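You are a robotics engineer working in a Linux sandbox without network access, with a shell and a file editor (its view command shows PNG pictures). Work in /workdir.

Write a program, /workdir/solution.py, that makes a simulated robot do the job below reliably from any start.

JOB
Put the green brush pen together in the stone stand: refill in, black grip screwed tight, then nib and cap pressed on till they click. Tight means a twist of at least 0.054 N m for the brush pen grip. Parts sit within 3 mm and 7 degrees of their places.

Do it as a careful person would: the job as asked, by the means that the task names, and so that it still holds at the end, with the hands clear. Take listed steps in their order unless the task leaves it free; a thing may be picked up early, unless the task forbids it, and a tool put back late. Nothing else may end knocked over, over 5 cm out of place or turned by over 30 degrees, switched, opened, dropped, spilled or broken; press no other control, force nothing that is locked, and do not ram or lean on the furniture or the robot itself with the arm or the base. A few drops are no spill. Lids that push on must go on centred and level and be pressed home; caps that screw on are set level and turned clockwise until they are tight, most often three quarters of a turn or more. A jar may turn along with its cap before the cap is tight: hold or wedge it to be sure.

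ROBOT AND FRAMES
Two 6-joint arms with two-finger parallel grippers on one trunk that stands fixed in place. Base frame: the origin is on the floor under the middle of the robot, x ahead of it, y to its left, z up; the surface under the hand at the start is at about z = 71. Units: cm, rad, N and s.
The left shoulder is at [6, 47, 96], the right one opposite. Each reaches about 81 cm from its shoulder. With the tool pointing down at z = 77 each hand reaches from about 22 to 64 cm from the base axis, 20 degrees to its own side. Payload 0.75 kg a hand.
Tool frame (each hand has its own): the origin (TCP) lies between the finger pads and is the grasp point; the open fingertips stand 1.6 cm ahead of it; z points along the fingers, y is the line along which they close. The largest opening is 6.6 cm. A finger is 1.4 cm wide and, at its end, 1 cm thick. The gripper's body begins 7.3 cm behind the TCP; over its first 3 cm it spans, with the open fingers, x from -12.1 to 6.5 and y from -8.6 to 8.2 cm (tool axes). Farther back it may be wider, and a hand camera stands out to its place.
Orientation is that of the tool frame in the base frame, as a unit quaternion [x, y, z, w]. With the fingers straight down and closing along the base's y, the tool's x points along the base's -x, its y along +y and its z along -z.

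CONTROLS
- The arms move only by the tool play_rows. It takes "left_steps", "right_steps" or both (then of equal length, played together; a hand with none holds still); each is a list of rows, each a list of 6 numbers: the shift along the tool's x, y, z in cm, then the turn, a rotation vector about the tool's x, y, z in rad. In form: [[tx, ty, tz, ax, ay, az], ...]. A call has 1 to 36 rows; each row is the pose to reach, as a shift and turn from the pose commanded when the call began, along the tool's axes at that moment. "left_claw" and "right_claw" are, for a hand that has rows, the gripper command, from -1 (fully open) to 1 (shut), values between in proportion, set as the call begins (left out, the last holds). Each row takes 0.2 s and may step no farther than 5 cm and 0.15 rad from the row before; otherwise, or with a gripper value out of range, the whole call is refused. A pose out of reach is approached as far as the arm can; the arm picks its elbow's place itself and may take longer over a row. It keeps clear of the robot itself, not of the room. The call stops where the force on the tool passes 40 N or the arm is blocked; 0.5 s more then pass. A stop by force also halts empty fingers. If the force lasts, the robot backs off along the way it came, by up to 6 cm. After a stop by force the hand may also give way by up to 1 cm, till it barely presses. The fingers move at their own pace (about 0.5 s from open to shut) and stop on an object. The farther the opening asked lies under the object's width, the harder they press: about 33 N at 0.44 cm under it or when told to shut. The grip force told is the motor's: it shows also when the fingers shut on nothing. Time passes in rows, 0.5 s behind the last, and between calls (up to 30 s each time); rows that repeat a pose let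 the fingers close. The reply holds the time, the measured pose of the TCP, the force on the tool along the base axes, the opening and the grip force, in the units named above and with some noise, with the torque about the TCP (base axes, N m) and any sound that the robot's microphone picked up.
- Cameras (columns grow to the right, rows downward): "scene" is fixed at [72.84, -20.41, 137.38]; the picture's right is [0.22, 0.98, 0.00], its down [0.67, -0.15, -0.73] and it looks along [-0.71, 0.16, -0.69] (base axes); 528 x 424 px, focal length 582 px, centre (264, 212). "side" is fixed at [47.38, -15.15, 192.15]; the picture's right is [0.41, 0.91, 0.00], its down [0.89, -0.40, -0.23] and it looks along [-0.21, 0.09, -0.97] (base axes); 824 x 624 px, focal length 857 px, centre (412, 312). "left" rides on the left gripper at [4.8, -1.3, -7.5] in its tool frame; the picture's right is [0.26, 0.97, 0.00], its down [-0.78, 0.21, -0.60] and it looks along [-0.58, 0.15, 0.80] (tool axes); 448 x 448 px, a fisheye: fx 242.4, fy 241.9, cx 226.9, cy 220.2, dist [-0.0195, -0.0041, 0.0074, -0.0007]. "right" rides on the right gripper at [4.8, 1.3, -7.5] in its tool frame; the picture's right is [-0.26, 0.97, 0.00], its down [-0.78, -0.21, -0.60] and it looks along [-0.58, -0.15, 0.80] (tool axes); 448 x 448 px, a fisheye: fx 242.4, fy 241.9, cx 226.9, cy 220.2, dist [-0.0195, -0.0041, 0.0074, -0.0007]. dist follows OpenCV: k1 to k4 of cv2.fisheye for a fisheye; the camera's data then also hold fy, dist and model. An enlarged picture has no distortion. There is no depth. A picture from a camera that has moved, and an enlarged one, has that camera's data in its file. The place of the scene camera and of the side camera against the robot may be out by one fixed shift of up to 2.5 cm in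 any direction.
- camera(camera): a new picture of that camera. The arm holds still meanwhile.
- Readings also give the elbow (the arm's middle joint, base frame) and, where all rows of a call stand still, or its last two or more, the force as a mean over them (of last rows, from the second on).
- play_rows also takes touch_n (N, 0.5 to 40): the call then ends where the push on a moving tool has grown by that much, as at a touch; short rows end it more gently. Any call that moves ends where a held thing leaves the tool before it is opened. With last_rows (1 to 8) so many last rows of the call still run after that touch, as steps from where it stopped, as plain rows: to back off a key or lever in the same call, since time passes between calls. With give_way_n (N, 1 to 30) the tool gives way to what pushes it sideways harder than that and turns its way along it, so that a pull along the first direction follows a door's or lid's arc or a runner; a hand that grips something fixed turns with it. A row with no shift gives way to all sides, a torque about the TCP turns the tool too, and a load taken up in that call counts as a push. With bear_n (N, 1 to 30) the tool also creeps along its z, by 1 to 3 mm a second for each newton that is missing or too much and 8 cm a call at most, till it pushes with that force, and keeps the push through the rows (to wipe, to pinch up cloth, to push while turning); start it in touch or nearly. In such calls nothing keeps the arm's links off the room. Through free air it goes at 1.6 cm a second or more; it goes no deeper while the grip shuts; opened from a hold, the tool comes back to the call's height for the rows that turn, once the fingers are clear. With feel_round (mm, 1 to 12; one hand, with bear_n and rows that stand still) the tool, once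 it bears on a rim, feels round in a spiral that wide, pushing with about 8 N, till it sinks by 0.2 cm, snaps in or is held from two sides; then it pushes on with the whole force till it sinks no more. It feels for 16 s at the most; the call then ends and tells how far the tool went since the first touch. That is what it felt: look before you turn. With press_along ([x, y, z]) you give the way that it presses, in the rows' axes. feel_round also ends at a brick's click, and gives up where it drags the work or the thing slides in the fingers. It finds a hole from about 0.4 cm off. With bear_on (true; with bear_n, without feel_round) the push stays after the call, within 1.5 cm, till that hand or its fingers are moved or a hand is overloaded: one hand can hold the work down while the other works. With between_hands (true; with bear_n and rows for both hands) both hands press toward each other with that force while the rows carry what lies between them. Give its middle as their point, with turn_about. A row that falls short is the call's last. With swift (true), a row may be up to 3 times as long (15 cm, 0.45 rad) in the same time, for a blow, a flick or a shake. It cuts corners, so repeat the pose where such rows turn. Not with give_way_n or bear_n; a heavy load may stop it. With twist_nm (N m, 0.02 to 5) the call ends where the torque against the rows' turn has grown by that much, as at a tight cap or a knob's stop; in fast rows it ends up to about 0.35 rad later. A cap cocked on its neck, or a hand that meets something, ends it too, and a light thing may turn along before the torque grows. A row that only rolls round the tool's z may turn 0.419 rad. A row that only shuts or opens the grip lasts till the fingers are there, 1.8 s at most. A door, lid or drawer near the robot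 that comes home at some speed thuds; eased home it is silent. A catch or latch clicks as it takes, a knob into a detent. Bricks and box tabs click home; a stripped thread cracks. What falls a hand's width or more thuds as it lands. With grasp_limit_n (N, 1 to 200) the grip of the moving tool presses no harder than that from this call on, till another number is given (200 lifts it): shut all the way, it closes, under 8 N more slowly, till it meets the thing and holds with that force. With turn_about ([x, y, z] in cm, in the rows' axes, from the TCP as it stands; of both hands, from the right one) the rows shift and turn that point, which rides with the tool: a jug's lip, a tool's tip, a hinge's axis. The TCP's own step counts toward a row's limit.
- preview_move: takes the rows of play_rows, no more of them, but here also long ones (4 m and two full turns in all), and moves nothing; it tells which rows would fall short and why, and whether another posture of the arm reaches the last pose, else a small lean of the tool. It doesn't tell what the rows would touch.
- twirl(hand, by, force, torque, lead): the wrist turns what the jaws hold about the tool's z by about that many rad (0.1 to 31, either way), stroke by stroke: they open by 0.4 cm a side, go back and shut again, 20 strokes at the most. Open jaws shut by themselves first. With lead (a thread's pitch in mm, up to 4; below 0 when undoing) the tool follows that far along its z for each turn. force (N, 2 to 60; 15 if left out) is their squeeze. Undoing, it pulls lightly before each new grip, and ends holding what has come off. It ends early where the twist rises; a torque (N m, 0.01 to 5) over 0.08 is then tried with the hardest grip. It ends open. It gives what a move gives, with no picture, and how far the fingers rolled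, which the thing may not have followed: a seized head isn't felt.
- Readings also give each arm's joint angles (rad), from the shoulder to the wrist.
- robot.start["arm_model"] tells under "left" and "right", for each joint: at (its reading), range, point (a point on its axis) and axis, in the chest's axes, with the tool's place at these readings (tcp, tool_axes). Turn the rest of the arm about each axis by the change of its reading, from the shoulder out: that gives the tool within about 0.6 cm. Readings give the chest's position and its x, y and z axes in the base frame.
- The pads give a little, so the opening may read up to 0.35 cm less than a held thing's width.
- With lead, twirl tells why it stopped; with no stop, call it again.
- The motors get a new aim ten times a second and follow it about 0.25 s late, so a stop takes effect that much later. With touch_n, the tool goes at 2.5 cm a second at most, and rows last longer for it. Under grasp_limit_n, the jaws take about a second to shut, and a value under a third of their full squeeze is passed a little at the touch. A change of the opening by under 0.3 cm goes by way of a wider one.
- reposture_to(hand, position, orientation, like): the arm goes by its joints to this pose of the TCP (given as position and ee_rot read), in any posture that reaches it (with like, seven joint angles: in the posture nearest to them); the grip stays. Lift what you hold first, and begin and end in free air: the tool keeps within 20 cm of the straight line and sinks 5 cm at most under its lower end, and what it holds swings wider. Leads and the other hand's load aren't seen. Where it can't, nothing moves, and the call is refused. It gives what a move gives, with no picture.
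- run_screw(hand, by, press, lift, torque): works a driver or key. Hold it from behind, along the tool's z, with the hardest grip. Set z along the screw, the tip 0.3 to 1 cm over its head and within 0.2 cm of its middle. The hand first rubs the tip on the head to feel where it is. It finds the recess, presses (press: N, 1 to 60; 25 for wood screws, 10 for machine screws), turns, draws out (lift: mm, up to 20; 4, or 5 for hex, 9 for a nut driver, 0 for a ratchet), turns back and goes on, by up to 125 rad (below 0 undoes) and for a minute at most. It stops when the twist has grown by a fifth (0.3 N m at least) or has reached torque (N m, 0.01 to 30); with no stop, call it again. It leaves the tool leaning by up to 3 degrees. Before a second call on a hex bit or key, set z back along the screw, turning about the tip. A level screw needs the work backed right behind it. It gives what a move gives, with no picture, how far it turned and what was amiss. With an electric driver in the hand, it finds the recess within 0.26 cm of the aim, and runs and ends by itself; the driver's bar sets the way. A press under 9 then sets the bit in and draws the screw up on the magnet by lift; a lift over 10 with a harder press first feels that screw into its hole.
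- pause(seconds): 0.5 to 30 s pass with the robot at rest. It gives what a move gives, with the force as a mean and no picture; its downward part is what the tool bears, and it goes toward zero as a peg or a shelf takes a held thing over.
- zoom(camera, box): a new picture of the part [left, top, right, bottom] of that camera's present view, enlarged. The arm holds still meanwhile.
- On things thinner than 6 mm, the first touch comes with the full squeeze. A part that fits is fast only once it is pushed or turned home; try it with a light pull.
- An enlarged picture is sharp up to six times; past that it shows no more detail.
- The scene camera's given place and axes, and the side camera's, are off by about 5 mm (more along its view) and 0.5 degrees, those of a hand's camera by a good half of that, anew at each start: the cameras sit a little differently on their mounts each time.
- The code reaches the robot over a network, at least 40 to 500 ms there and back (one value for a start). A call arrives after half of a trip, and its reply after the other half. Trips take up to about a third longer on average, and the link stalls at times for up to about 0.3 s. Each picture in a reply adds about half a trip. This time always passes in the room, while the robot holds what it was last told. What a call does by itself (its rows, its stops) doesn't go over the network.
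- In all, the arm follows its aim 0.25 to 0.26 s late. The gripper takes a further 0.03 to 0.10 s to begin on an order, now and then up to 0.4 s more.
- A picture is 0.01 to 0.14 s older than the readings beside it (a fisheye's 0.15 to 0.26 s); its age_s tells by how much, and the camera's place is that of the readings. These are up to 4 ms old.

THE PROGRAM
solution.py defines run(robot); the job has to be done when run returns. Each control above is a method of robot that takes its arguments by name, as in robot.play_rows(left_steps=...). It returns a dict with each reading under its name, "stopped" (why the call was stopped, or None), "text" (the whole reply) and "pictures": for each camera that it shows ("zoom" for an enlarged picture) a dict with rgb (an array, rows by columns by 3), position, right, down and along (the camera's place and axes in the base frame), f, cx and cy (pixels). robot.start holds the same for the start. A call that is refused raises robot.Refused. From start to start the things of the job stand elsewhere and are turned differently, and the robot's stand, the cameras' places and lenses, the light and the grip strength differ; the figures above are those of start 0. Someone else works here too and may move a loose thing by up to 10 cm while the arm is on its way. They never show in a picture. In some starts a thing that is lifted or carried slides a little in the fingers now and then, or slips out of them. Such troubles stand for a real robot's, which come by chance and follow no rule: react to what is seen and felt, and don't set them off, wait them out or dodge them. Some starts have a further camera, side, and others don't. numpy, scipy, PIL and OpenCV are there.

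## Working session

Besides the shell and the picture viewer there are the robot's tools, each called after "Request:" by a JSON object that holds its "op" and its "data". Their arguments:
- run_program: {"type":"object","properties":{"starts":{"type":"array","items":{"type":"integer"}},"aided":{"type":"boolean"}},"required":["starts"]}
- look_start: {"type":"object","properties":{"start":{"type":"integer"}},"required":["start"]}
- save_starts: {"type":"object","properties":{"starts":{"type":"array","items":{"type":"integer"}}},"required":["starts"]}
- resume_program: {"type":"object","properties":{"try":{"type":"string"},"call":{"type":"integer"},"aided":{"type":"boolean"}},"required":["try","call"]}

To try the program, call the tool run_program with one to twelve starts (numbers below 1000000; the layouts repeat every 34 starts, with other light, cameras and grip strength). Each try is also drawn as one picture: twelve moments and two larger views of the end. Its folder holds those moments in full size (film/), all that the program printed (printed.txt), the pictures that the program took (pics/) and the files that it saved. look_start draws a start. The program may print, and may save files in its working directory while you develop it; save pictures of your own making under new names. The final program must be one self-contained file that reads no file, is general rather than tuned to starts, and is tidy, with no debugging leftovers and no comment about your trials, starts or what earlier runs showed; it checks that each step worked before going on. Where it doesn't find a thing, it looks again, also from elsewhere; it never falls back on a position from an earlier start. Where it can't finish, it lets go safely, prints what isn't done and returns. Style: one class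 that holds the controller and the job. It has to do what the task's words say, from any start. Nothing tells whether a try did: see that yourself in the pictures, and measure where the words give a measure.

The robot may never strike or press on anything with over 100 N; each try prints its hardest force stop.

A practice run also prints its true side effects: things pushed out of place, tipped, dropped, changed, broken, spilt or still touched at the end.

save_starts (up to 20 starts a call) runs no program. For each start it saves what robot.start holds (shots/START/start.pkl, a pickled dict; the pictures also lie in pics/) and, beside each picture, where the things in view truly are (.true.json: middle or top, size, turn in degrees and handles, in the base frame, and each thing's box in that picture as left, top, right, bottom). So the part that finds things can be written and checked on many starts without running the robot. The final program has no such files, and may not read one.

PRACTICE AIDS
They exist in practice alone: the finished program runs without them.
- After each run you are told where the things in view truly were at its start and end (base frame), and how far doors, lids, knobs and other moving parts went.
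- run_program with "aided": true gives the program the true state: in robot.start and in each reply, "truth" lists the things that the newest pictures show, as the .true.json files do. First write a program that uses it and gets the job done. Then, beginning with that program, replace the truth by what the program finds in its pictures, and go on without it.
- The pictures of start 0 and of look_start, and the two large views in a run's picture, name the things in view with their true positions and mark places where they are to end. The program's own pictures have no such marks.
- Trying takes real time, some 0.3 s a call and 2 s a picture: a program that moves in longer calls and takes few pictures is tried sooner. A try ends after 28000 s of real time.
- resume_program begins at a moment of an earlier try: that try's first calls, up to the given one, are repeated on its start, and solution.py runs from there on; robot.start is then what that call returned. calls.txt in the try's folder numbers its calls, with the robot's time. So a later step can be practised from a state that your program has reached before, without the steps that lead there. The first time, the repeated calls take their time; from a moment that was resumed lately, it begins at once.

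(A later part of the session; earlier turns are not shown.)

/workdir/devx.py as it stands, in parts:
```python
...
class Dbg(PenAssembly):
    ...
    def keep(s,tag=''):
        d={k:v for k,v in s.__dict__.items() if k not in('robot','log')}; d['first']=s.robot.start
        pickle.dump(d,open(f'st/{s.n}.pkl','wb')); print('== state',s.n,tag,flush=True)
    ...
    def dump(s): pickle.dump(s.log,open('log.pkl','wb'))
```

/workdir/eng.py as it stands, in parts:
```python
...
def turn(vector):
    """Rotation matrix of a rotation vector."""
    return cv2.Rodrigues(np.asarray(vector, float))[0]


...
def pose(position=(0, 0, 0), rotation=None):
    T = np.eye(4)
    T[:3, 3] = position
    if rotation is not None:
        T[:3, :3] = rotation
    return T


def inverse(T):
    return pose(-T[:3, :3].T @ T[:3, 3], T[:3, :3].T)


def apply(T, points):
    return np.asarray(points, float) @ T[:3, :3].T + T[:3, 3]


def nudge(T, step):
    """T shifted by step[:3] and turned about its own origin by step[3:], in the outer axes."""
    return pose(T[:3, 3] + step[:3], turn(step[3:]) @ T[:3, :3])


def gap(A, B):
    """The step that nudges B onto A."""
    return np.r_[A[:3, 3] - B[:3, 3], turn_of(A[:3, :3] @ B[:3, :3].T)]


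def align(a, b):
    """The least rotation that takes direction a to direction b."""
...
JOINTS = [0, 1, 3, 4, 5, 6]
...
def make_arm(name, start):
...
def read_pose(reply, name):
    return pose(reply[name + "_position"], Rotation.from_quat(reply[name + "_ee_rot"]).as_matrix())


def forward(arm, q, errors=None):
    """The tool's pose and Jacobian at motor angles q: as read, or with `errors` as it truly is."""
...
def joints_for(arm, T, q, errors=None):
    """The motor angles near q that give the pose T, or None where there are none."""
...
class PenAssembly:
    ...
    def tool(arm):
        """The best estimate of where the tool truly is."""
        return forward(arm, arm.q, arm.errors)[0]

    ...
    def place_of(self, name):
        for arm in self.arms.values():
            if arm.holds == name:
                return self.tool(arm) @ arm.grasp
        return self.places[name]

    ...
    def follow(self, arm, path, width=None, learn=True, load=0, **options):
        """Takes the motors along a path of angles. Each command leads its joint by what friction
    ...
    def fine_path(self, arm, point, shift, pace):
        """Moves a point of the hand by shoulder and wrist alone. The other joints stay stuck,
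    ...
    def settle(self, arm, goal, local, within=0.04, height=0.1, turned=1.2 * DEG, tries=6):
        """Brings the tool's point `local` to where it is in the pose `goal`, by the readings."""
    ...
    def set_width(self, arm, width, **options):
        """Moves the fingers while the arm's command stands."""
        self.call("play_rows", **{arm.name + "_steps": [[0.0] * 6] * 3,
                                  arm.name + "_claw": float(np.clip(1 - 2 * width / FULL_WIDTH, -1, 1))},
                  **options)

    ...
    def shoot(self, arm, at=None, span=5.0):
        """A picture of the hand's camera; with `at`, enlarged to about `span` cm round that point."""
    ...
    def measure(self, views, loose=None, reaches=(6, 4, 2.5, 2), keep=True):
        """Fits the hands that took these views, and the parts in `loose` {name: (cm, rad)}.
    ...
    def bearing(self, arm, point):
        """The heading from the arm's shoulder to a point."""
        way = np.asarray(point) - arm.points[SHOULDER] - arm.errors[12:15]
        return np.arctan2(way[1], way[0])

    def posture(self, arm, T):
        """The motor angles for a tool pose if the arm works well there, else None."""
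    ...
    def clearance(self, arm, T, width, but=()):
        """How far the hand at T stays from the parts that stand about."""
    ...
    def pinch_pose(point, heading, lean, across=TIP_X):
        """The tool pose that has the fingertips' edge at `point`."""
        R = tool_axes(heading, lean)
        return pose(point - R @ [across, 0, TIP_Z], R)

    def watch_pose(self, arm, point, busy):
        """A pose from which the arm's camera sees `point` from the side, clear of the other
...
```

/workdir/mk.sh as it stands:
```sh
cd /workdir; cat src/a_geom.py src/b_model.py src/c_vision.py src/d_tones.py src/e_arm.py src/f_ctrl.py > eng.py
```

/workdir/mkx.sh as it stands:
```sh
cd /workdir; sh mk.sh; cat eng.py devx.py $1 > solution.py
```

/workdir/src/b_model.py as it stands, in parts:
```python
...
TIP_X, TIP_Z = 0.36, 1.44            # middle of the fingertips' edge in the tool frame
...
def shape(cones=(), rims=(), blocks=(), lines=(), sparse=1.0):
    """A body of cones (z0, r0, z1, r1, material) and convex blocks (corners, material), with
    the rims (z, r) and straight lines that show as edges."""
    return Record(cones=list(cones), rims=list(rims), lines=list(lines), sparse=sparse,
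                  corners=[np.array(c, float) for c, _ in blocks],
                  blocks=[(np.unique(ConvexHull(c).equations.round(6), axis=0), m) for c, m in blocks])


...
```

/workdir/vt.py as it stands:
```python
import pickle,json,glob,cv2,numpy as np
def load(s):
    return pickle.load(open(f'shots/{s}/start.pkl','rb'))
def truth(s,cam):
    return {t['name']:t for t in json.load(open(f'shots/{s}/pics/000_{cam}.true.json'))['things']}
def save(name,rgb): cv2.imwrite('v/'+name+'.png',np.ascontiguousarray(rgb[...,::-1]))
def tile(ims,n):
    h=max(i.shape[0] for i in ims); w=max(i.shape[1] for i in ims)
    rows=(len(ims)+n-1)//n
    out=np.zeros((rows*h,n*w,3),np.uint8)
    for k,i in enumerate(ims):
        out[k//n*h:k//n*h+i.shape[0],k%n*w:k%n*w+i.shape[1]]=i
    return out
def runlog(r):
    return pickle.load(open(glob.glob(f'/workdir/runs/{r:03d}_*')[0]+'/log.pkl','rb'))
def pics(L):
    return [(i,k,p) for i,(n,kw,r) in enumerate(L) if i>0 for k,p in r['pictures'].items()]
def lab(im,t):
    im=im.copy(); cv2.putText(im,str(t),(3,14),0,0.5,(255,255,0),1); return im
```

```bash
cd /workdir && cat > an2.py <<'E'
import sys
from eng import *
from vt import runlog
np.set_printoptions(precision=1,suppress=True,linewidth=200)
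L=runlog(int(sys.argv[1])); h=sys.argv[2]
st=L[0][2]; arm=make_arm(h,st)
cmd=arm.command; q=np.array(st[h+'_joint angles'])[JOINTS]; qc=q.copy()
for i,(n,kw,r) in enumerate(L):
    if n!='play_rows': continue
    q0=q
    q=np.array(r[h+'_joint angles'])[JOINTS]
    qe=joints_for(arm,read_pose(r,h),q)
    g=gap(read_pose(r,h),forward(arm,q)[0])
    if h+'_steps' not in kw:
        print(i,'   other  moved',(q-q0)*1e3,'fk gap',g[:3]*10,g[3:]*1e3); continue
    rows=kw[h+'_steps']
    qs=[]
    for row in rows:
        T=cmd@pose(row[:3],turn(row[3:])); qc=joints_for(arm,T,qc); qs.append(qc)
    cmd=T
    print(i,len(rows),'moved',(q-q0)*1e3,'lead run',(qs[-2]-q)*1e3,'end',(qs[-1]-q)*1e3,'fk gap mm',g[:3]*10,g[3:]*1e3,'exact-motor',(qe-q)*1e3)
E
python3 an2.py 7 left;python3 an2.py 7 right | head -40
```

```text
1 14 moved [  66. -192.  456.   -3. -454. -911.] lead run [  2.3 -17.1  -1.6   6.6  -0.5  -5.2] end [ -1.2  -0.1 -10.6   3.1   4.5  -0.7] fk gap mm [-0.1 -0.4  0.6] [-0.1 -0.1 -0.7] exact-motor [ 0.7  0.1 -2.3 -0.   2.  -0. ]
3 10 moved [  82.   46.  263. -362. -558.  754.] lead run [ 3.7 13.1  5.6 -2.  -8.1  2.3] end [ 0.7 -2.2 -1.4  2.3 -3.7 -2.4] fk gap mm [ 0.1 -0.   0.8] [-2.6 -1.1  2. ] exact-motor [ 0.1 -2.   0.7 -2.1 -0.7  4.1]
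5    other  moved [ 0. -2.  0. -5.  0.  9.] fk gap [-0.  -0.1  0.2] [-0.5 -1.  -0.9]
7    other  moved [0. 0. 0. 0. 0. 0.] fk gap [-0.1 -0.2  0.3] [-1.9 -0.6 -3.2]
9 9 moved [-195.  246. -389.  424.  206. -772.] lead run [-5.8 12.9 -8.1  6.3  3.8 -7.2] end [-2.5 -3.7 -1.2  2.9 -1.5 -4.1] fk gap mm [ 0.3  0.3 -0.2] [-2.  -0.1  1.7] exact-motor [-1.3 -0.6  2.1  1.7 -3.1 -0.5]
11 11 moved [ -11.   66.   45.    9. -119.  -22.] lead run [-0.7 12.3  7.5  2.1 -6.2 -3.1] end [ 2.8 -4.5  0.2 -1.1 -0.5  0.4] fk gap mm [ 0.1 -0.   0.4] [-1.9 -1.1 -1. ] exact-motor [-0.5 -1.1  1.2  2.  -2.1 -3. ]
12 6 moved [ 0.  0.  0. 19. 10. -9.] lead run [-0.1 -4.8 -0.8 -3.8 -1.8  5.2] end [-0.1 -4.8 -0.8 -5.8 -7.2  5.2] fk gap mm [-0.1  0.1  0.3] [ 0.   0.7 -0.1] exact-motor [-0.3 -0.8 -0.   0.9  1.4 -0.8]
13 6 moved [ 0. -2. -1. -7. -7.  0.] lead run [ 0.2 -2.5 -1.  -2.  -3.5 -1.6] end [ 0.2 -2.5 -1.  -0.9 -0.4 -1.6] fk gap mm [ 0.   0.7 -0.8] [ 1.6  1.1 -0.5] exact-motor [-1.1  0.8  1.4  0.7 -0.2 -2.1]
16 3 moved [-2.  0.  0.  0.  2.  0.] lead run [ 2.2 -2.5 -1.  -0.9 -2.4 -1.6] end [ 2.2 -2.5 -1.  -0.9 -2.4 -1.6] fk gap mm [-0.4 -0.2 -0.4] [ 0.9  1.5 -2.5] exact-motor [ 0.3  1.1 -0.8  2.1  1.5 -3.5]
17 3 moved [0. 0. 0. 0. 0. 0.] lead run [ 2.2 -2.5 -1.  -0.9 -2.4 -1.6] end [ 2.2 -2.5 -1.  -0.9 -2.4 -1.6] fk gap mm [-0.4 -0.1 -0.5] [ 0.9  1.5 -2.5] exact-motor [ 0.2  1.1 -0.4  2.2  1.1 -3.8]
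20 14 moved [  0. -52. -35.   2.  94.  -5.] lead run [  0.7 -27.9  -7.2  -4.2   1.1   5.4] end [  0.7 -11.    0.4  -3.   -1.7   3.3] fk gap mm [-0.2 -0.3  0.3] [ 0.1 -0.5 -1.8] exact-motor [ 0.8 -0.2 -0.8 -0.1  0.9 -0.9]
21 10 moved [   2.  -91. -105.   -7.  199.   12.] lead run [ -0.8 -22.8  -9.5   1.2   0.3  -6.5] end [-0.8 -5.9 -1.9  2.5 -2.5 -8.7] fk gap mm [-0.1  0.2 -0.3] [ 1.6 -0.  -1.9] exact-motor [-0.1  0.2  0.2 -0.4  0.8 -1.9]
23    other  moved [0. 0. 0. 0. 0. 0.] fk gap [ 0.2 -0.1  0.4] [-1. -1. -2.]
25 12 moved [ 119.  285. -464.  -42.  182.  131.] lead run [ 0.9  7.9  1.2  0.4 -7.9  0. ] end [ -1.6  -9.6   8.8   0.8 -10.2  -1.7] fk gap mm [0.4 0.3 0.2] [-0.6 -0.8  0.1] exact-motor [-0.8 -0.7  0.8 -0.  -1.  -0.8]
28 8 moved [ 0. 14. -5. -7.  0.  0.] lead run [-0.7  9.2  6.3  2.  -4.  -2. ] end [-0.7 -7.2  6.3  2.3 -2.9 -2. ] fk gap mm [ 0.2  0.3 -0.4] [0.  1.2 1. ] exact-motor [-0.9 -0.   1.3  1.  -0.6 -0. ]
29 6 moved [0. 0. 0. 0. 2. 0.] lead run [-0.7 -5.9  1.8  2.6  1.8 -1.2] end [-0.7 -5.9  1.8  2.3 -0.5 -1.2] fk gap mm [ 0.1  0.4 -0.3] [ 1.3  0.9 -0.6] exact-motor [-0.7  0.   0.6  0.5  0.9 -1.5]
30 6 moved [0. 0. 0. 0. 1. 0.] lead run [-0.5 -5.9  1.1  3.3  1.8 -2.6] end [-0.5 -5.9  1.1  2.5 -0.6 -2.6] fk gap mm [ 0.2  0.2 -0.1] [ 0.4  0.3 -0.6] exact-motor [-0.6  0.3 -0.2  0.5  0.5 -1.3]
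31 6 moved [0. 0. 0. 0. 0. 0.] lead run [-0.4 -5.6  0.2  3.9  2.9 -2.5] end [-0.4 -5.6  0.2  2.7  0.4 -2.5] fk gap mm [-0.   0.4 -0.1] [ 3.   1.3 -0.5] exact-motor [-0.2  1.1 -2.4 -0.5  4.5 -0.6]
32 6 moved [ 0.  0. -4.  0.  6.  0.] lead run [-0.  -4.7  2.1  4.3 -6.1 -1.8] end [-0.  -4.7  2.1  2.5 -3.8 -1.8] fk gap mm [ 0.1 -0.1 -0.1] [ 1.4  0.1 -0.4] exact-motor [ 0.1  1.5 -2.7 -0.6  2.5 -0.2]
33 6 moved [ 0.  7. -5.  0.  5.  0.] lead run [ 0.3  7.9  2.7  4.4 -7.7 -1.3] end [ 0.3 -8.1  2.7  2.2 -5.4 -1.3] fk gap mm [ 0.  -0.2  0.7] [-0.9 -1.1 -0.4] exact-motor [ 0.2 -0.9 -0.5 -0.3 -0.  -0.1]
36 6 moved [  0. -21.  63.   2. -61.   1.] lead run [ -2.4 -35.9   7.9   2.8  -5.1   1. ] end [ -0.2 -20.3   2.7   0.4  -1.9  -0.8] fk gap mm [0.4 0.4 0.5] [-1.4  0.4 -0.6] exact-motor [-1.5 -1.6  1.5  2.1 -0.8 -2.7]
37 8 moved [ 0. -2. -2. -2.  5. -1.] lead run [ -1.4 -38.5   4.2   2.9  -3.   -2.1] end [ -1.4 -20.4   4.2   5.3  -5.8  -2.1] fk gap mm [0.3 0.3 0.5] [-1.4  0.7 -0.7] exact-motor [-1.4 -1.3  0.8  2.4 -0.2 -2.7]
38 7 moved [ 0. -5.  2.  2.  0.  0.] lead run [ -1.3 -37.2  -0.5   5.6  -6.1  -3.1] end [ -1.3 -16.5  -0.5   3.2  -3.3  -3.1] fk gap mm [0.4 0.3 0.7] [-0.7  0.   0.6] exact-motor [-0.9 -1.  -0.4  0.6  0.9 -0.4]
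39 7 moved [ 0. -7.  0. -2. -2.  0.] lead run [ -0.8 -32.7   0.2   1.5  -4.8  -0.8] end [ -0.8 -11.    0.2   3.9  -2.   -0.8] fk gap mm [0.4 0.4 0.6] [0.3 0.1 0.6] exact-motor [-1.  -0.4 -1.5  0.   2.2 -0.3]
40 6 moved [0. 0. 0. 2. 4. 0.] lead run [-0.8 11.3 -0.8  4.4 -8.7 -0.7] end [ -0.8 -10.   -0.8   2.   -5.4  -0.7] fk gap mm [0.4 0.3 0.4] [ 0.1 -0.4 -1.8] exact-motor [-1.  -0.7 -0.1  0.7  0.7 -3.2]
41 6 moved [ 0.  0.  0.  0. -4.  0.] lead run [ -0.9 -11.9   0.5   0.1  -5.2  -3.6] end [ -0.9 -11.9   0.5   2.3  -1.9  -3.6] fk gap mm [0.4 0.5 0.6] [-0.  -0.9 -1.8] exact-motor [-1.2 -1.3  0.4  0.4  0.5 -3.2]
44 6 moved [ 0.  2.  0.  1. -7.  0.] lead run [-1.   9.6  1.   4.4 -0.3 -3.6] end [ -1.  -12.4   1.    2.2   2.9  -3.6] fk gap mm [0.4 0.4 0.3] [ 1.7  0.4 -0.5] exact-motor [-0.8  0.5 -2.2 -0.3  3.4 -1.2]
45 6 moved [ 0.  0. -4. -1. 14.  0.] lead run [ -0.6 -11.1   2.4   0.   -5.6  -1.6] end [ -0.6 -11.1   2.4   2.2  -8.2  -1.6] fk gap mm [0.2 0.5 0.8] [-0.5 -0.7 -0.9] exact-motor [-0.9 -2.5  1.8  0.4 -0.1 -2. ]
46 6 moved [ 0.  0. -1.  0.  2.  0.] lead run [ -0.7  10.1   3.4   4.7 -12.8  -2.4] end [ -0.7 -11.4   3.4   2.5 -10.1  -2.4] fk gap mm [0.3 0.4 0.5] [-1.3 -1.3 -0.9] exact-motor [-0.9 -2.4  3.   0.4 -2.3 -2. ]
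47 6 moved [ 0.  0. -4.  0.  2.  0.] lead run [ -0.7  11.3   7.6   4.7 -17.8  -2.4] end [ -0.7 -10.9   7.6   2.5 -13.7  -2.4] fk gap mm [0.2 0.2 0.3] [-0.2 -0.2  0.1] exact-motor [-0.5 -0.5  0.   0.1  0.2 -0.4]
48 6 moved [  0.   7. -10.  -2.   5.   0.] lead run [ -0.4   8.1  10.7   1.5 -19.6  -0.8] end [ -0.4 -14.2  10.7   3.7 -13.9  -0.8] fk gap mm [0.4 0.  0.5] [-0.7 -0.5 -0.1] exact-motor [-0.6 -0.1 -1.2  0.3  0.6 -0.8]
49 6 moved [ 0.  5. -7.  3. 10.  0.] lead run [-0.4  7.3  6.4  3.2 -7.6 -1.2] end [ -0.4 -14.2   6.4   1.  -13.4  -1.2] fk gap mm [0.3 0.2 0.4] [ 0.3  0.7 -1.1] exact-motor [-1.   0.2 -1.8  1.2  2.3 -2.4]
50 21 moved [ -2.  26.   0.   0. -12.  -2.] lead run [ 1.2  9.7 -1.1  2.2 -9.9 -0.8] end [  1.2 -11.1  -1.1   2.3  -4.1  -0.8] fk gap mm [-0.1 -0.6  1. ] [-1.6 -0.  -2.5] exact-motor [ 0.2 -0.1 -2.9  1.8  1.7 -2.8]
53 15 moved [   5.    5.   96.  -15. -131.   17.] lead run [ 3.6  7.9  7.2 -0.6 -7.  -1.9] end [  1.4 -13.    1.9   1.1  -1.3  -4.5] fk gap mm [-0.4 -0.3 -0.1] [-1.3  0.9 -1.1] exact-motor [ 0.3 -0.4  1.2  2.1 -1.5 -1.5]
56 16 moved [  2.  35.  34.  -2. -75.   2.] lead run [ -2.2  10.2  11.1  -0.2 -10.    3.1] end [ -1.8 -10.6   5.7   1.4  -4.2   0.5] fk gap mm [ 0.1  0.4 -0.4] [ 1.7 -1.   0.9] exact-motor [ 0.1 -0.1  1.3 -2.7 -0.3  2.1]
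59 3 moved [-2.  0. -1.  5.  2. -3.] lead run [  0.2 -10.6   6.7  -3.6  -6.2   3.5] end [  0.2 -10.6   6.7  -3.6  -6.2   3.5] fk gap mm [ 0.2  0.2 -0.3] [ 0.3 -0.8  0. ] exact-motor [-0.3  0.   1.1 -0.8 -1.2 -0. ]
60 9 moved [  0. -37. -39.   0.  75.   0.] lead run [ -0.1 -32.6  -3.4   4.8  -0.6  -7.3] end [ -0.1 -11.8   2.    3.1  -6.3  -4.7] fk gap mm [ 0.1  0.5 -0.4] [ 1.3 -0.4  0.9] exact-motor [-0.1 -0.3  1.8 -1.6 -0.6  1.3]
1    other  moved [ 0.  0. -2.  0.  0.  0.] fk gap [-0.5  0.3 -0.4] [-2.1  1.3  2. ]
3    other  moved [0. 0. 0. 0. 2. 0.] fk gap [-0.2  0.7 -0.2] [1.6 0.3 2. ]
5 14 moved [ -110.  -155.   595.     5.  -628. -1049.] lead run [ -0.5 -18.    7.6   0.5  -7.6  -0.5] end [ 3.  -1.  -1.4 -3.  -2.6  4. ] fk gap mm [-0.2  0.3  0.3] [ 3.  -0.3 -0.5] exact-motor [ 0.2 -1.3  0.8  1.6 -2.1  0.1]
7 9 moved [ 117.   87.  255. -539. -545.  817.] lead run [ 3.  11.1  9.6 -1.2 -3.9  1.4] end [ 0.2 -4.1  1.2  1.2  1.3 -2.1] fk gap mm [-0.  -0.2 -0.6] [-0.2  1.3  2. ] exact-motor [-1.2  0.8  1.1  2.7 -2.5 -4.5]
9    other  moved [0. 0. 0. 0. 2. 0.] fk gap [ 0.3  0.3 -0. ] [0.2 0.5 0.4]
11    other  moved [ 0.  0. -2.  0.  0.  0.] fk gap [-0.1 -0.2 -0.6] [-1.5  1.5  0.4]
12    other  moved [0. 0. 0. 0. 0. 0.] fk gap [ 0.  -0.2 -0.5] [-1.5  1.5  0.4]
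13    other  moved [0. 0. 0. 0. 2. 0.] fk gap [ 0.   0.2 -0.2] [0.3 1.2 1.2]
16    other  moved [0. 0. 0. 0. 0. 0.] fk gap [ 0.1  0.1 -0. ] [ 0.8  1.3 -0.6]
17    other  moved [0. 0. 0. 0. 0. 0.] fk gap [ 0.2  0.1 -0. ] [ 0.8  1.3 -0.6]
20    other  moved [-1.  0.  0.  0.  0.  0.] fk gap [0.1 0.5 0.4] [ 1.4 -0.5  0.3]
21    other  moved [0. 0. 0. 0. 0. 0.] fk gap [0.1 0.5 0.4] [ 1.4 -0.5  0.3]
23 10 moved [ 366.  204.   12. -625.   97. 1078.] lead run [ 6.9  4.2 -3.5 10.9  3.1 -6.6] end [  4.  -11.    5.1  13.3  -1.1 -10.5] fk gap mm [-0.3 -0.2 -0.4] [-0.9 -0.5 -0.3] exact-motor [ 1.   1.   0.6 -1.2  0.9  2.2]
25    other  moved [0. 0. 0. 2. 0. 0.] fk gap [-0.2  0.3  0.1] [-1.1 -1.7  1.3]
28    other  moved [ 0.  0. -1.  0.  0.  0.] fk gap [ 0.1  0.4 -0.1] [-0.2 -1.1  1.9]
29    other  moved [0. 0. 0. 0. 0. 0.] fk gap [0.1 0.5 0. ] [-0.2 -1.1  1.9]
30    other  moved [0. 0. 0. 0. 0. 0.] fk gap [0.1 0.5 0. ] [-0.2 -1.1  1.9]
31    other  moved [0. 0. 0. 0. 0. 0.] fk gap [0.1 0.6 0.1] [ 0.4 -1.   0.1]
32    other  moved [0. 0. 0. 0. 0. 0.] fk gap [0.1 0.6 0.1] [ 0.4 -1.   0.1]
33    other  moved [0. 0. 0. 0. 0. 0.] fk gap [0.1 0.6 0.2] [1.8 1.3 0.9]
36    other  moved [ 0.  0.  0.  0.  0. -2.] fk gap [0.1 0.7 0.3] [ 2.9  1.8 -0.7]
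37    other  moved [0. 0. 0. 0. 0. 0.] fk gap [0.1 0.7 0.3] [ 2.9  1.8 -0.7]
38    other  moved [0. 0. 0. 0. 0. 0.] fk gap [0.1 0.7 0.3] [ 2.9  1.8 -0.7]
39    other  moved [0. 0. 0. 0. 0. 0.] fk gap [0.1 0.7 0.4] [ 2.9  1.8 -0.7]
40    other  moved [ 0. -2.  0.  0.  0.  0.] fk gap [ 0.   0.5 -0.4] [ 0.9  2.1 -0.7]
41    other  moved [0. 0. 0. 0. 0. 0.] fk gap [ 0.   0.5 -0.4] [ 0.9  2.1 -0.7]
44    other  moved [0. 0. 0. 0. 0. 0.] fk gap [ 0.   0.6 -0.4] [ 0.9  2.1 -0.7]
45    other  moved [0. 0. 0. 0. 0. 0.] fk gap [ 0.   0.4 -0.4] [ 0.9  2.1 -0.7]
46    other  moved [0. 0. 0. 0. 0. 0.] fk gap [ 0.   0.4 -0.4] [ 0.9  2.1 -0.7]
47    other  moved [0. 0. 0. 0. 0. 0.] fk gap [ 0.   0.4 -0.4] [ 0.9  2.1 -0.7]
48    other  moved [0. 0. 0. 0. 0. 0.] fk gap [ 0.   0.4 -0.4] [ 0.9  2.1 -0.7]
49    other  moved [0. 0. 0. 0. 0. 0.] fk gap [ 0.   0.4 -0.4] [ 0.9  2.1 -0.7]
50    other  moved [0. 0. 0. 0. 0. 0.] fk gap [ 0.   0.4 -0.3] [ 0.9  2.1 -0.7]
53    other  moved [0. 0. 0. 2. 0. 0.] fk gap [ 0.2  0.5 -0.1] [0.7 0.9 0.8]
56    other  moved [0. 0. 0. 0. 0. 0.] fk gap [ 0.2  0.5 -0.1] [0.7 0.9 0.8]
59    other  moved [0. 0. 0. 0. 0. 0.] fk gap [ 0.2  0.5 -0. ] [0.7 0.9 0.8]
60    other  moved [0. 0. 0. 0. 0. 0.] fk gap [ 0.2  0.5 -0. ] [0.7 0.9 0.8]
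```

```bash
cd /workdir
cat > x2.py <<'E'
def run(robot):
    d=Dbg(robot,'/workdir/runs/007_start11/st/62.pkl'); d.log=[('start',{},robot.start)]
    try: go(d)
    finally: d.dump()
def go(d):
    d.places['refill']=d.places['barrel']@pose([0,0,0.3])
    a=d.arms['right']; w=d.arms['left']
    top=apply(d.places['barrel'],[0,0,9.16])
    def pick(): 
        p=apply(d.places['grip'],[0,0,1.0]); return d.pinch_pose(p,d.bearing(a,p),0,across=0)
    T=pick(); G=d.pinch_pose(top,d.bearing(a,top),0,across=0)
    print('postures',d.posture(a,T),d.posture(a,G),'clear',d.clearance(a,T,3.2,but=['grip']))
    d.go(w,nudge(d.tool(w),[0,0,4,0,0,0]),d.watch_pose(w,top,[T,G]),width=6.6); d.measure([d.shoot(w)])
    d.go(a,nudge(T,[0,0,9,0,0,0]),width=3.2); d.measure([d.shoot(a)])
    d.go(a,nudge(T,[0,0,4,0,0,0])); d.measure([d.shoot(a)],{'grip':(.05,.02)})
    T=pick(); d.go(a,T,pace=.8); d.measure([d.shoot(a)],{'grip':(.05,.02)})
    T=pick(); d.settle(a,T,[0,0,TIP_Z],within=.06,height=.15)
    d.keep('before close')
    d.set_width(a,0,grasp_limit_n=15); print('width',a.width,d.reply['right_grip_force'])
    a.holds='grip'; a.grasp=inverse(d.tool(a))@d.places.pop('grip')
    d.measure([d.shoot(a)],{'grip':(.1,.03)})
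    d.go(a,nudge(d.tool(a),[0,0,2,0,0,0]),pace=.4,learn=False)
    d.go(a,nudge(d.tool(a),[0,0,7.5,0,0,0]),pace=1.5)
    d.measure([d.shoot(a)],{'grip':(.1,.03)})
    def aim(h):
        P=d.place_of('grip'); Tt=d.tool(a); top=apply(d.places['barrel'],[0,0,9.16+h])
        R=align(P[:3,2],d.places['barrel'][:3,2])
        return pose(top+R@(Tt[:3,3]-P[:3,3]),R@Tt[:3,:3])
    def see(): d.measure([d.shoot(a,top+[0,0,1],6),d.shoot(w,top+[0,0,2],7)],{'grip':(.1,.03),'barrel':(.03,.01),'refill':(.03,.01)})
    d.go(a,aim(2.0),pace=1.5)
    d.keep('over barrel')
    for h in (1.6,1.6):
        see(); d.settle(a,aim(h),a.grasp[:3,3],within=.04,height=.2)
    see(); d.keep('aligned')
    for dz in (1.2,.4,.3,.3):
        d.follow(a,d.fine_path(a,d.place_of('grip')[:3,3],np.array([0,0,-dz]),.1),learn=False)
        see(); d.keep()
    print(d.truth['brush pen grip'])
E
sh mkx.sh x2.py
```

```text
(no output)
```

Request:
{"op": "resume_program", "data": {"try": "007_start11", "call": 62, "aided": true}}

```text
start 11: the program ran to its end; ended at 204 s after 45 calls; force stops 0; side effects: bp grip is still touched; picture: runs/008_start11/film.png
truly, at the start (base frame, cm): ink refill middle [39.0, 7.6, 78.2], turned -90.0 degrees; brush pen grip middle [39.0, -7.0, 77.1], turned -90.0 degrees; brush nib middle [39.0, 3.0, 76.3], turned -90.0 degrees; green brush pen cap middle [39.0, -11.6, 77.4], turned -90.0 degrees; brush pen barrel middle [39.0, -2.0, 77.4], turned -90.0 degrees; stone pen stand middle [37.0, -2.0, 73.3], turned -90.0 degrees; sponge middle [62.0, 14.0, 72.6]
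truly, at the end (base frame, cm): ink refill middle [39.0, -2.1, 78.1], turned -90.0 degrees; brush pen grip middle [39.6, -1.2, 85.7], turned -93.0 degrees; brush nib middle [39.0, 3.0, 76.3], turned -90.0 degrees; green brush pen cap middle [39.0, -11.6, 77.4], turned -90.0 degrees; brush pen barrel middle [39.0, -2.0, 77.4], turned -90.0 degrees; stone pen stand middle [37.0, -2.0, 73.3], turned -90.0 degrees; sponge middle [62.0, 14.0, 72.6]; grey rollerball pen middle [68.4, -13.5, 71.5], turned -92.0 degrees; broad pen nib middle [62.6, -23.4, 71.4], turned to 0.0 degrees (shut 0.0, open 2.0); olive gel pen middle [68.3, -17.1, 71.4], turned -94.0 degrees; long double marker cap middle [65.2, -21.7, 71.6], turned 81.0 degrees; thick black marker middle [68.2, -19.7, 71.8], turned -97.0 degrees; pen button middle [69.6, -18.1, 71.4], slid to -0.0 (shut 0.0, open 0.5); grey twin-tip pen middle [68.7, -24.4, 71.4], turned -100.0 degrees; peach gel pen middle [69.6, -23.5, 71.5], turned -99.0 degrees; black brush pen middle [72.3, -21.6, 71.5], turned -98.0 degrees
truly, parts that move: left table drawer slides from 0 (shut) to 280 (open) mm: 0 at the start, 0 to 0 on the way, 0 at the end; broad pen nib turns from 0 (shut) to 2 (open) degrees: 0 at the start, 0 to 0 on the way, 0 at the end; pen button slides from 0 (shut) to 5 (open) mm: -0 at the start, -0 to -0 on the way, -0 at the end
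r mv 3 by [-0.18 -0.27 -0.48] miss [-0.01 -0.05 -1.01] dq [ -1  53 -71   1  35  -2] F [-3.6 -5.2 -4.6] w 1.69
93 r mv 4 by [0.02 0.07 1.  ] miss [0.12 0.18 0.62] dq [  0  31 -84   0  40  -2] F [0.7 2.3 0. ] w 1.69
95 see BAD r.stand=0/42 r.barrel=36/177 r.nib=7/25 r.refill=12/44 r.grip=120/127 l.barrel=81/117 l.refill=41/46 l.grip=35/98 0.5s
      grip [0.1  0.22 8.56] tilt [-0.04  0.51] tips at [-0.27 -0.31  0.86] axis in tool [7.3  0.49]
      barrel [ 0.    0.02 -2.81] tilt [-0.2  -0.06]
      refill [ 0.    0.03 -2.49] tilt [-0.22 -0.  ]
== state 95 aligned
96 r mv 12 by [ 0.01  0.01 -1.2 ] miss [-0.05 -0.13 -0.64] dq [ -1   0  23   0 -11  -1] F [ 4.6  6.  -3.6] w 1.69
98 see ok r.stand=0/44 r.barrel=15/128 r.refill=0/1 r.grip=136/152 l.barrel=72/106 l.refill=15/16 l.grip=3/76 0.5s
      grip [0.1  0.12 6.74] tilt [-0.76 -0.07] tips at [-0.28 -0.33  0.86] axis in tool [9.4  0.67]
      barrel [-0.01  0.02 -2.82] tilt [-0.97 -0.47]
      refill [-0.01  0.01 -2.49] tilt [-0.82 -1.28]
== state 98 
99 r mv 5 by [ 0.   0.  -0.4] miss [0.18 0.21 1.18] dq [  0 -25   8   0  -6   3] F [-4.7 -7.2  2.1] w 1.69
101 see BAD r.stand=7/48 r.barrel=13/135 r.nib=2/4 r.refill=13/60 r.grip=122/137 l.barrel=24/86 l.refill=0/57 l.grip=23/82 0.6s
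      grip [0.31 0.37 7.52] tilt [-1.47 -1.01] tips at [-0.28 -0.33  0.86] axis in tool [9.4  0.67]
      barrel [-0.01  0.02 -2.82] tilt [-0.97 -0.47]
      refill [-0.01  0.01 -2.49] tilt [-0.82 -1.28]
== state 101 
102 r mv 3 by [ 0.   0.  -0.3] miss [-0.15 -0.06 -0.2 ] dq [  1  17 -27   1  19   1] F [-1.5 -2.  -2.4] w 1.69
104 see BAD r.stand=0/43 r.barrel=17/138 r.refill=0/47 r.grip=126/142 l.barrel=6/93 l.refill=0/39 l.grip=7/73 0.5s
      grip [0.14 0.3  7.02] tilt [-1.05 -0.52] tips at [-0.28 -0.33  0.86] axis in tool [9.4  0.67]
      barrel [-0.01  0.02 -2.82] tilt [-0.97 -0.47]
      refill [-0.01  0.01 -2.49] tilt [-0.82 -1.28]
== state 104 
105 r mv 3 by [ 0.   0.  -0.3] miss [0.31 0.26 1.39] dq [ -2 -37  25   1 -20   1] F [-5.9 -7.4  2.5] w 1.72
107 see BAD r.stand=1/50 r.barrel=6/168 r.nib=3/31 r.refill=2/38 r.grip=83/130 l.barrel=88/111 l.refill=27/44 l.grip=20/95 0.6s
      grip [0.5  0.62 8.11] tilt [-2.03 -1.93] tips at [-0.28 -0.33  0.86] axis in tool [9.4  0.67]
      barrel [-0.01  0.02 -2.82] tilt [-0.97 -0.47]
      refill [-0.01  0.01 -2.49] tilt [-0.82 -1.28]
== state 107 
{'name': 'brush pen grip', 'centre': [39.6, -1.2, 85.7], 'size': [1.7, 1.7, 4.5], 'yaw': -93.0, 'tilt': 7, 'foot_top_z': [83.3, 88.1]}
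```

```bash
cd /workdir && cat runs/008_start11/printed.txt; ls runs/008_start11/ov; python3 -c "
import cv2,numpy as np,glob
from vt import *
fs=sorted(glob.glob('runs/008_start11/ov/*.jpg'))
ims=[lab(cv2.imread(f)[...,::-1],f[-7:]) for f in fs]
a=[i for i in ims if i.shape[1]<500]; b=[i for i in ims if i.shape[1]>500]
save('t',tile([tile(a[:4],4),tile(a[4:6]+[b[0][:,:448],b[0][:,448:]],4),tile(b[1:3],2)],1))
"
```

```text
postures [ 0.9   0.84  1.23 -0.08  1.1   0.02] [ 0.96  0.91  0.88 -0.08  1.38  0.02] clear 0.05249929546046661
63 l mv 11 by [-17.41   9.02  -6.38] miss [0.15 0.12 0.29] dq [ 0 -8  4 -9  8  7] F [ 0.1  8.  -2.2] w 6.6
64 see ok l.stand=100/104 l.barrel=38/46 l.nib=28/34 l.grip=23/27 l.cap=9/11 l.refill=12/14 0.2s
65 r mv 8 by [17.13  1.4   2.75] miss [-0.04  0.11  0.24] dq [  1   1 -10   2  11   4] F [-3.8 -3.1  0.6] w 3.21
66 see ok r.stand=199/200 r.barrel=6/6 r.grip=19/33 r.cap=27/44 0.8s
      right corr [-0.04  0.06 -0.  ] [ 0.14  0.2  -0.09]
67 r mv 3 by [-0.   -0.17 -5.23] miss [-0.08 -0.02  0.26] dq [ 0 -8  7  3 -1 -2] F [-4.2 -7.2 -1. ] w 3.21
68 see ok r.stand=182/186 r.grip=26/43 r.cap=34/58 0.3s
      right corr [-0.05 -0.04 -0.01] [-0.01  0.   -0.07]
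      grip [ 0.  -5.  -0.7] tilt [0.08 0.12]
69 r mv 6 by [ 0.08  0.09 -4.24] miss [-0.06 -0.03 -0.04] dq [ 1  5 -8  0 12  3] F [3.4 4.3 1.7] w 3.21
70 see ok r.stand=162/166 r.grip=48/62 r.cap=50/77 0.3s
      grip [ 0.01 -5.   -0.7 ] tilt [0.09 0.21]
71 r mv 1 by [ 0.05  0.03 -0.  ] miss [-0.02  0.02  0.01] dq [ 0 -1  2  1 -2  0] F [0.9 0.2 0.9] w 3.21
== state 71 before close
width 1.69 13.2
73 see ok r.stand=167/169 r.cap=49/76 r.grip=41/46 0.3s
      grip [-0.   -4.99 -0.7 ] tilt [-0.33  0.43] tips at [-0.24 -0.22  0.96] axis in tool [0.1  0.62]
74 r mv 6 by [ 0.03 -0.01  2.  ] miss [-0.2  -0.21 -0.7 ] dq [ 0 13  1  0  2 -2] F [ 3.7  3.5 -3.6] w 1.69
75 r mv 6 by [ 0.1  -0.01  7.49] miss [-0.14 -0.15 -0.7 ] dq [ 0 10  6  1 -4 -6] F [-2.9 -3.4 -4.8] w 1.69
76 see ok r.stand=177/182 r.barrel=4/4 r.cap=23/47 r.grip=21/59 0.3s
      grip [-0.37 -5.42  7.42] tilt [1.01 1.48] tips at [-0.26 -0.24  0.95] axis in tool [0.06 0.25]
77 r mv 4 by [0.28 5.47 0.9 ] miss [-0.04  0.04 -0.13] dq [ 2  5 -6 -2  4 -5] F [-3.6 -5.4 -1.3] w 1.69
== state 77 over barrel
79 see ok r.stand=37/37 r.barrel=41/171 r.nib=51/56 r.refill=15/17 r.grip=124/142 l.barrel=83/107 l.refill=42/46 l.grip=62/95 0.6s
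      grip [-0.    0.22  8.35] tilt [-4.87 -5.05] tips at [-0.27 -0.31  0.86] axis in tool [7.3  0.49]
      barrel [ 0.    0.02 -2.81] tilt [-0.2  -0.06]
      refill [ 0.    0.03 -2.49] tilt [-0.22 -0.  ]
80 r mv 4 by [ 0.15  0.02 -0.36] miss [0.2  0.09 0.22] dq [ -2  15 -37   2  18  -1] F [ 7.1 10.1  3.2] w 1.69
81 r mv 2 by [-0.18 -0.09 -0.22] miss [0.18 0.19 0.36] dq [  0  17 -47  -1  21  -1] F [ 9.5 13.1  1.1] w 1.69
82 r mv 2 by [-0.17 -0.18 -0.36] miss [ 0.08  0.08 -0.33] dq [  0  50 -88  -1  45  -2] F [-0.9 -1.6 -2.3] w 1.69
83 r mv 2 by [-0.06 -0.06  0.32] miss [0.04 0.06 0.47] dq [  0  -3 -10   0   7  -1] F [6.1 8.  4.7] w 1.69
84 r mv 2 by [-0.04 -0.06 -0.46] miss [0.16 0.25 0.99] dq [  1   5 -44   0  18  -1] F [-4.7 -7.5  2. ] w 1.69
85 r mv 4 by [-0.16 -0.25 -0.97] miss [0.07 0.08 0.84] dq [ -1 -13  -3   1   3   6] F [-5.2 -7.9  2.9] w 1.69
87 see BAD r.stand=3/44 r.barrel=24/177 r.nib=0/7 r.refill=6/31 r.grip=108/133 l.barrel=84/107 l.refill=43/46 l.grip=23/99 0.6s
      grip [0.05 0.12 8.78] tilt [0.51 0.32] tips at [-0.27 -0.31  0.86] axis in tool [7.3  0.49]
      barrel [ 0.    0.02 -2.81] tilt [-0.2  -0.06]
      refill [ 0.    0.03 -2.49] tilt [-0.22 -0.  ]
88 r mv 3 by [-0.06 -0.09 -0.84] miss [-0.07 -0.03 -0.46] dq [ 1  2 12 -1 -7 -1] F [ 5.3  6.6 -1.6] w 1.69
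89 r mv 1 by [ 0.05 -0.05  0.46] miss [-0.18 -0.03 -0.52] dq [2 8 2 1 0 6] F [ 3.7  3.2 -1.4] w 1.69
90 r mv 2 by [0.18 0.04 0.52] miss [ 0.04  0.08 -0.15] dq [  0  16 -26   1  12  -2] F [ -6.8 -10.   -2.7] w 1.69
91 r mv 1 by [-0.03 -0.07  0.01] miss [0.2  0.28 0.63] dq [  1  30 -82  -1  42  -3] F [ -9.8 -13.6  -1.4] w 1.69
92 r mv 3 by [-0.18 -0.27 -0.48] miss [-0.01 -0.05 -1.01] dq [ -1  53 -71   1  35  -2] F [-3.6 -5.2 -4.6] w 1.69
93 r mv 4 by [0.02 0.07 1.  ] miss [0.12 0.18 0.62] dq [  0  31 -84   0  40  -2] F [0.7 2.3 0. ] w 1.69
95 see BAD r.stand=0/42 r.barrel=36/177 r.nib=7/25 r.refill=12/44 r.grip=120/127 l.barrel=81/117 l.refill=41/46 l.grip=35/98 0.5s
      grip [0.1  0.22 8.56] tilt [-0.04  0.51] tips at [-0.27 -0.31  0.86] axis in tool [7.3  0.49]
      barrel [ 0.    0.02 -2.81] tilt [-0.2  -0.06]
      refill [ 0.    0.03 -2.49] tilt [-0.22 -0.  ]
== state 95 aligned
96 r mv 12 by [ 0.01  0.01 -1.2 ] miss [-0.05 -0.13 -0.64] dq [ -1   0  23   0 -11  -1] F [ 4.6  6.  -3.6] w 1.69
98 see ok r.stand=0/44 r.barrel=15/128 r.refill=0/1 r.grip=136/152 l.barrel=72/106 l.refill=15/16 l.grip=3/76 0.5s
      grip [0.1  0.12 6.74] tilt [-0.76 -0.07] tips at [-0.28 -0.33  0.86] axis in tool [9.4  0.67]
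      barrel [-0.01  0.02 -2.82] tilt [-0.97 -0.47]
      refill [-0.01  0.01 -2.49] tilt [-0.82 -1.28]
== state 98 
99 r mv 5 by [ 0.   0.  -0.4] miss [0.18 0.21 1.18] dq [  0 -25   8   0  -6   3] F [-4.7 -7.2  2.1] w 1.69
101 see BAD r.stand=7/48 r.barrel=13/135 r.nib=2/4 r.refill=13/60 r.grip=122/137 l.barrel=24/86 l.refill=0/57 l.grip=23/82 0.6s
      grip [0.31 0.37 7.52] tilt [-1.47 -1.01] tips at [-0.28 -0.33  0.86] axis in tool [9.4  0.67]
      barrel [-0.01  0.02 -2.82] tilt [-0.97 -0.47]
      refill [-0.01  0.01 -2.49] tilt [-0.82 -1.28]
== state 101 
102 r mv 3 by [ 0.   0.  -0.3] miss [-0.15 -0.06 -0.2 ] dq [  1  17 -27   1  19   1] F [-1.5 -2.  -2.4] w 1.69
104 see BAD r.stand=0/43 r.barrel=17/138 r.refill=0/47 r.grip=126/142 l.barrel=6/93 l.refill=0/39 l.grip=7/73 0.5s
      grip [0.14 0.3  7.02] tilt [-1.05 -0.52] tips at [-0.28 -0.33  0.86] axis in tool [9.4  0.67]
      barrel [-0.01  0.02 -2.82] tilt [-0.97 -0.47]
      refill [-0.01  0.01 -2.49] tilt [-0.82 -1.28]
== state 104 
105 r mv 3 by [ 0.   0.  -0.3] miss [0.31 0.26 1.39] dq [ -2 -37  25   1 -20   1] F [-5.9 -7.4  2.5] w 1.72
107 see BAD r.stand=1/50 r.barrel=6/168 r.nib=3/31 r.refill=2/38 r.grip=83/130 l.barrel=88/111 l.refill=27/44 l.grip=20/95 0.6s
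      grip [0.5  0.62 8.11] tilt [-2.03 -1.93] tips at [-0.28 -0.33  0.86] axis in tool [9.4  0.67]
      barrel [-0.01  0.02 -2.82] tilt [-0.97 -0.47]
      refill [-0.01  0.01 -2.49] tilt [-0.82 -1.28]
== state 107 
{'name': 'brush pen grip', 'centre': [39.6, -1.2, 85.7], 'size': [1.7, 1.7, 4.5], 'yaw': -93.0, 'tilt': 7, 'foot_top_z': [83.3, 88.1]}
064.jpg
066.jpg
068.jpg
070.jpg
073.jpg
076.jpg
079.jpg
087.jpg
095.jpg
098.jpg
101.jpg
104.jpg
107.jpg
```

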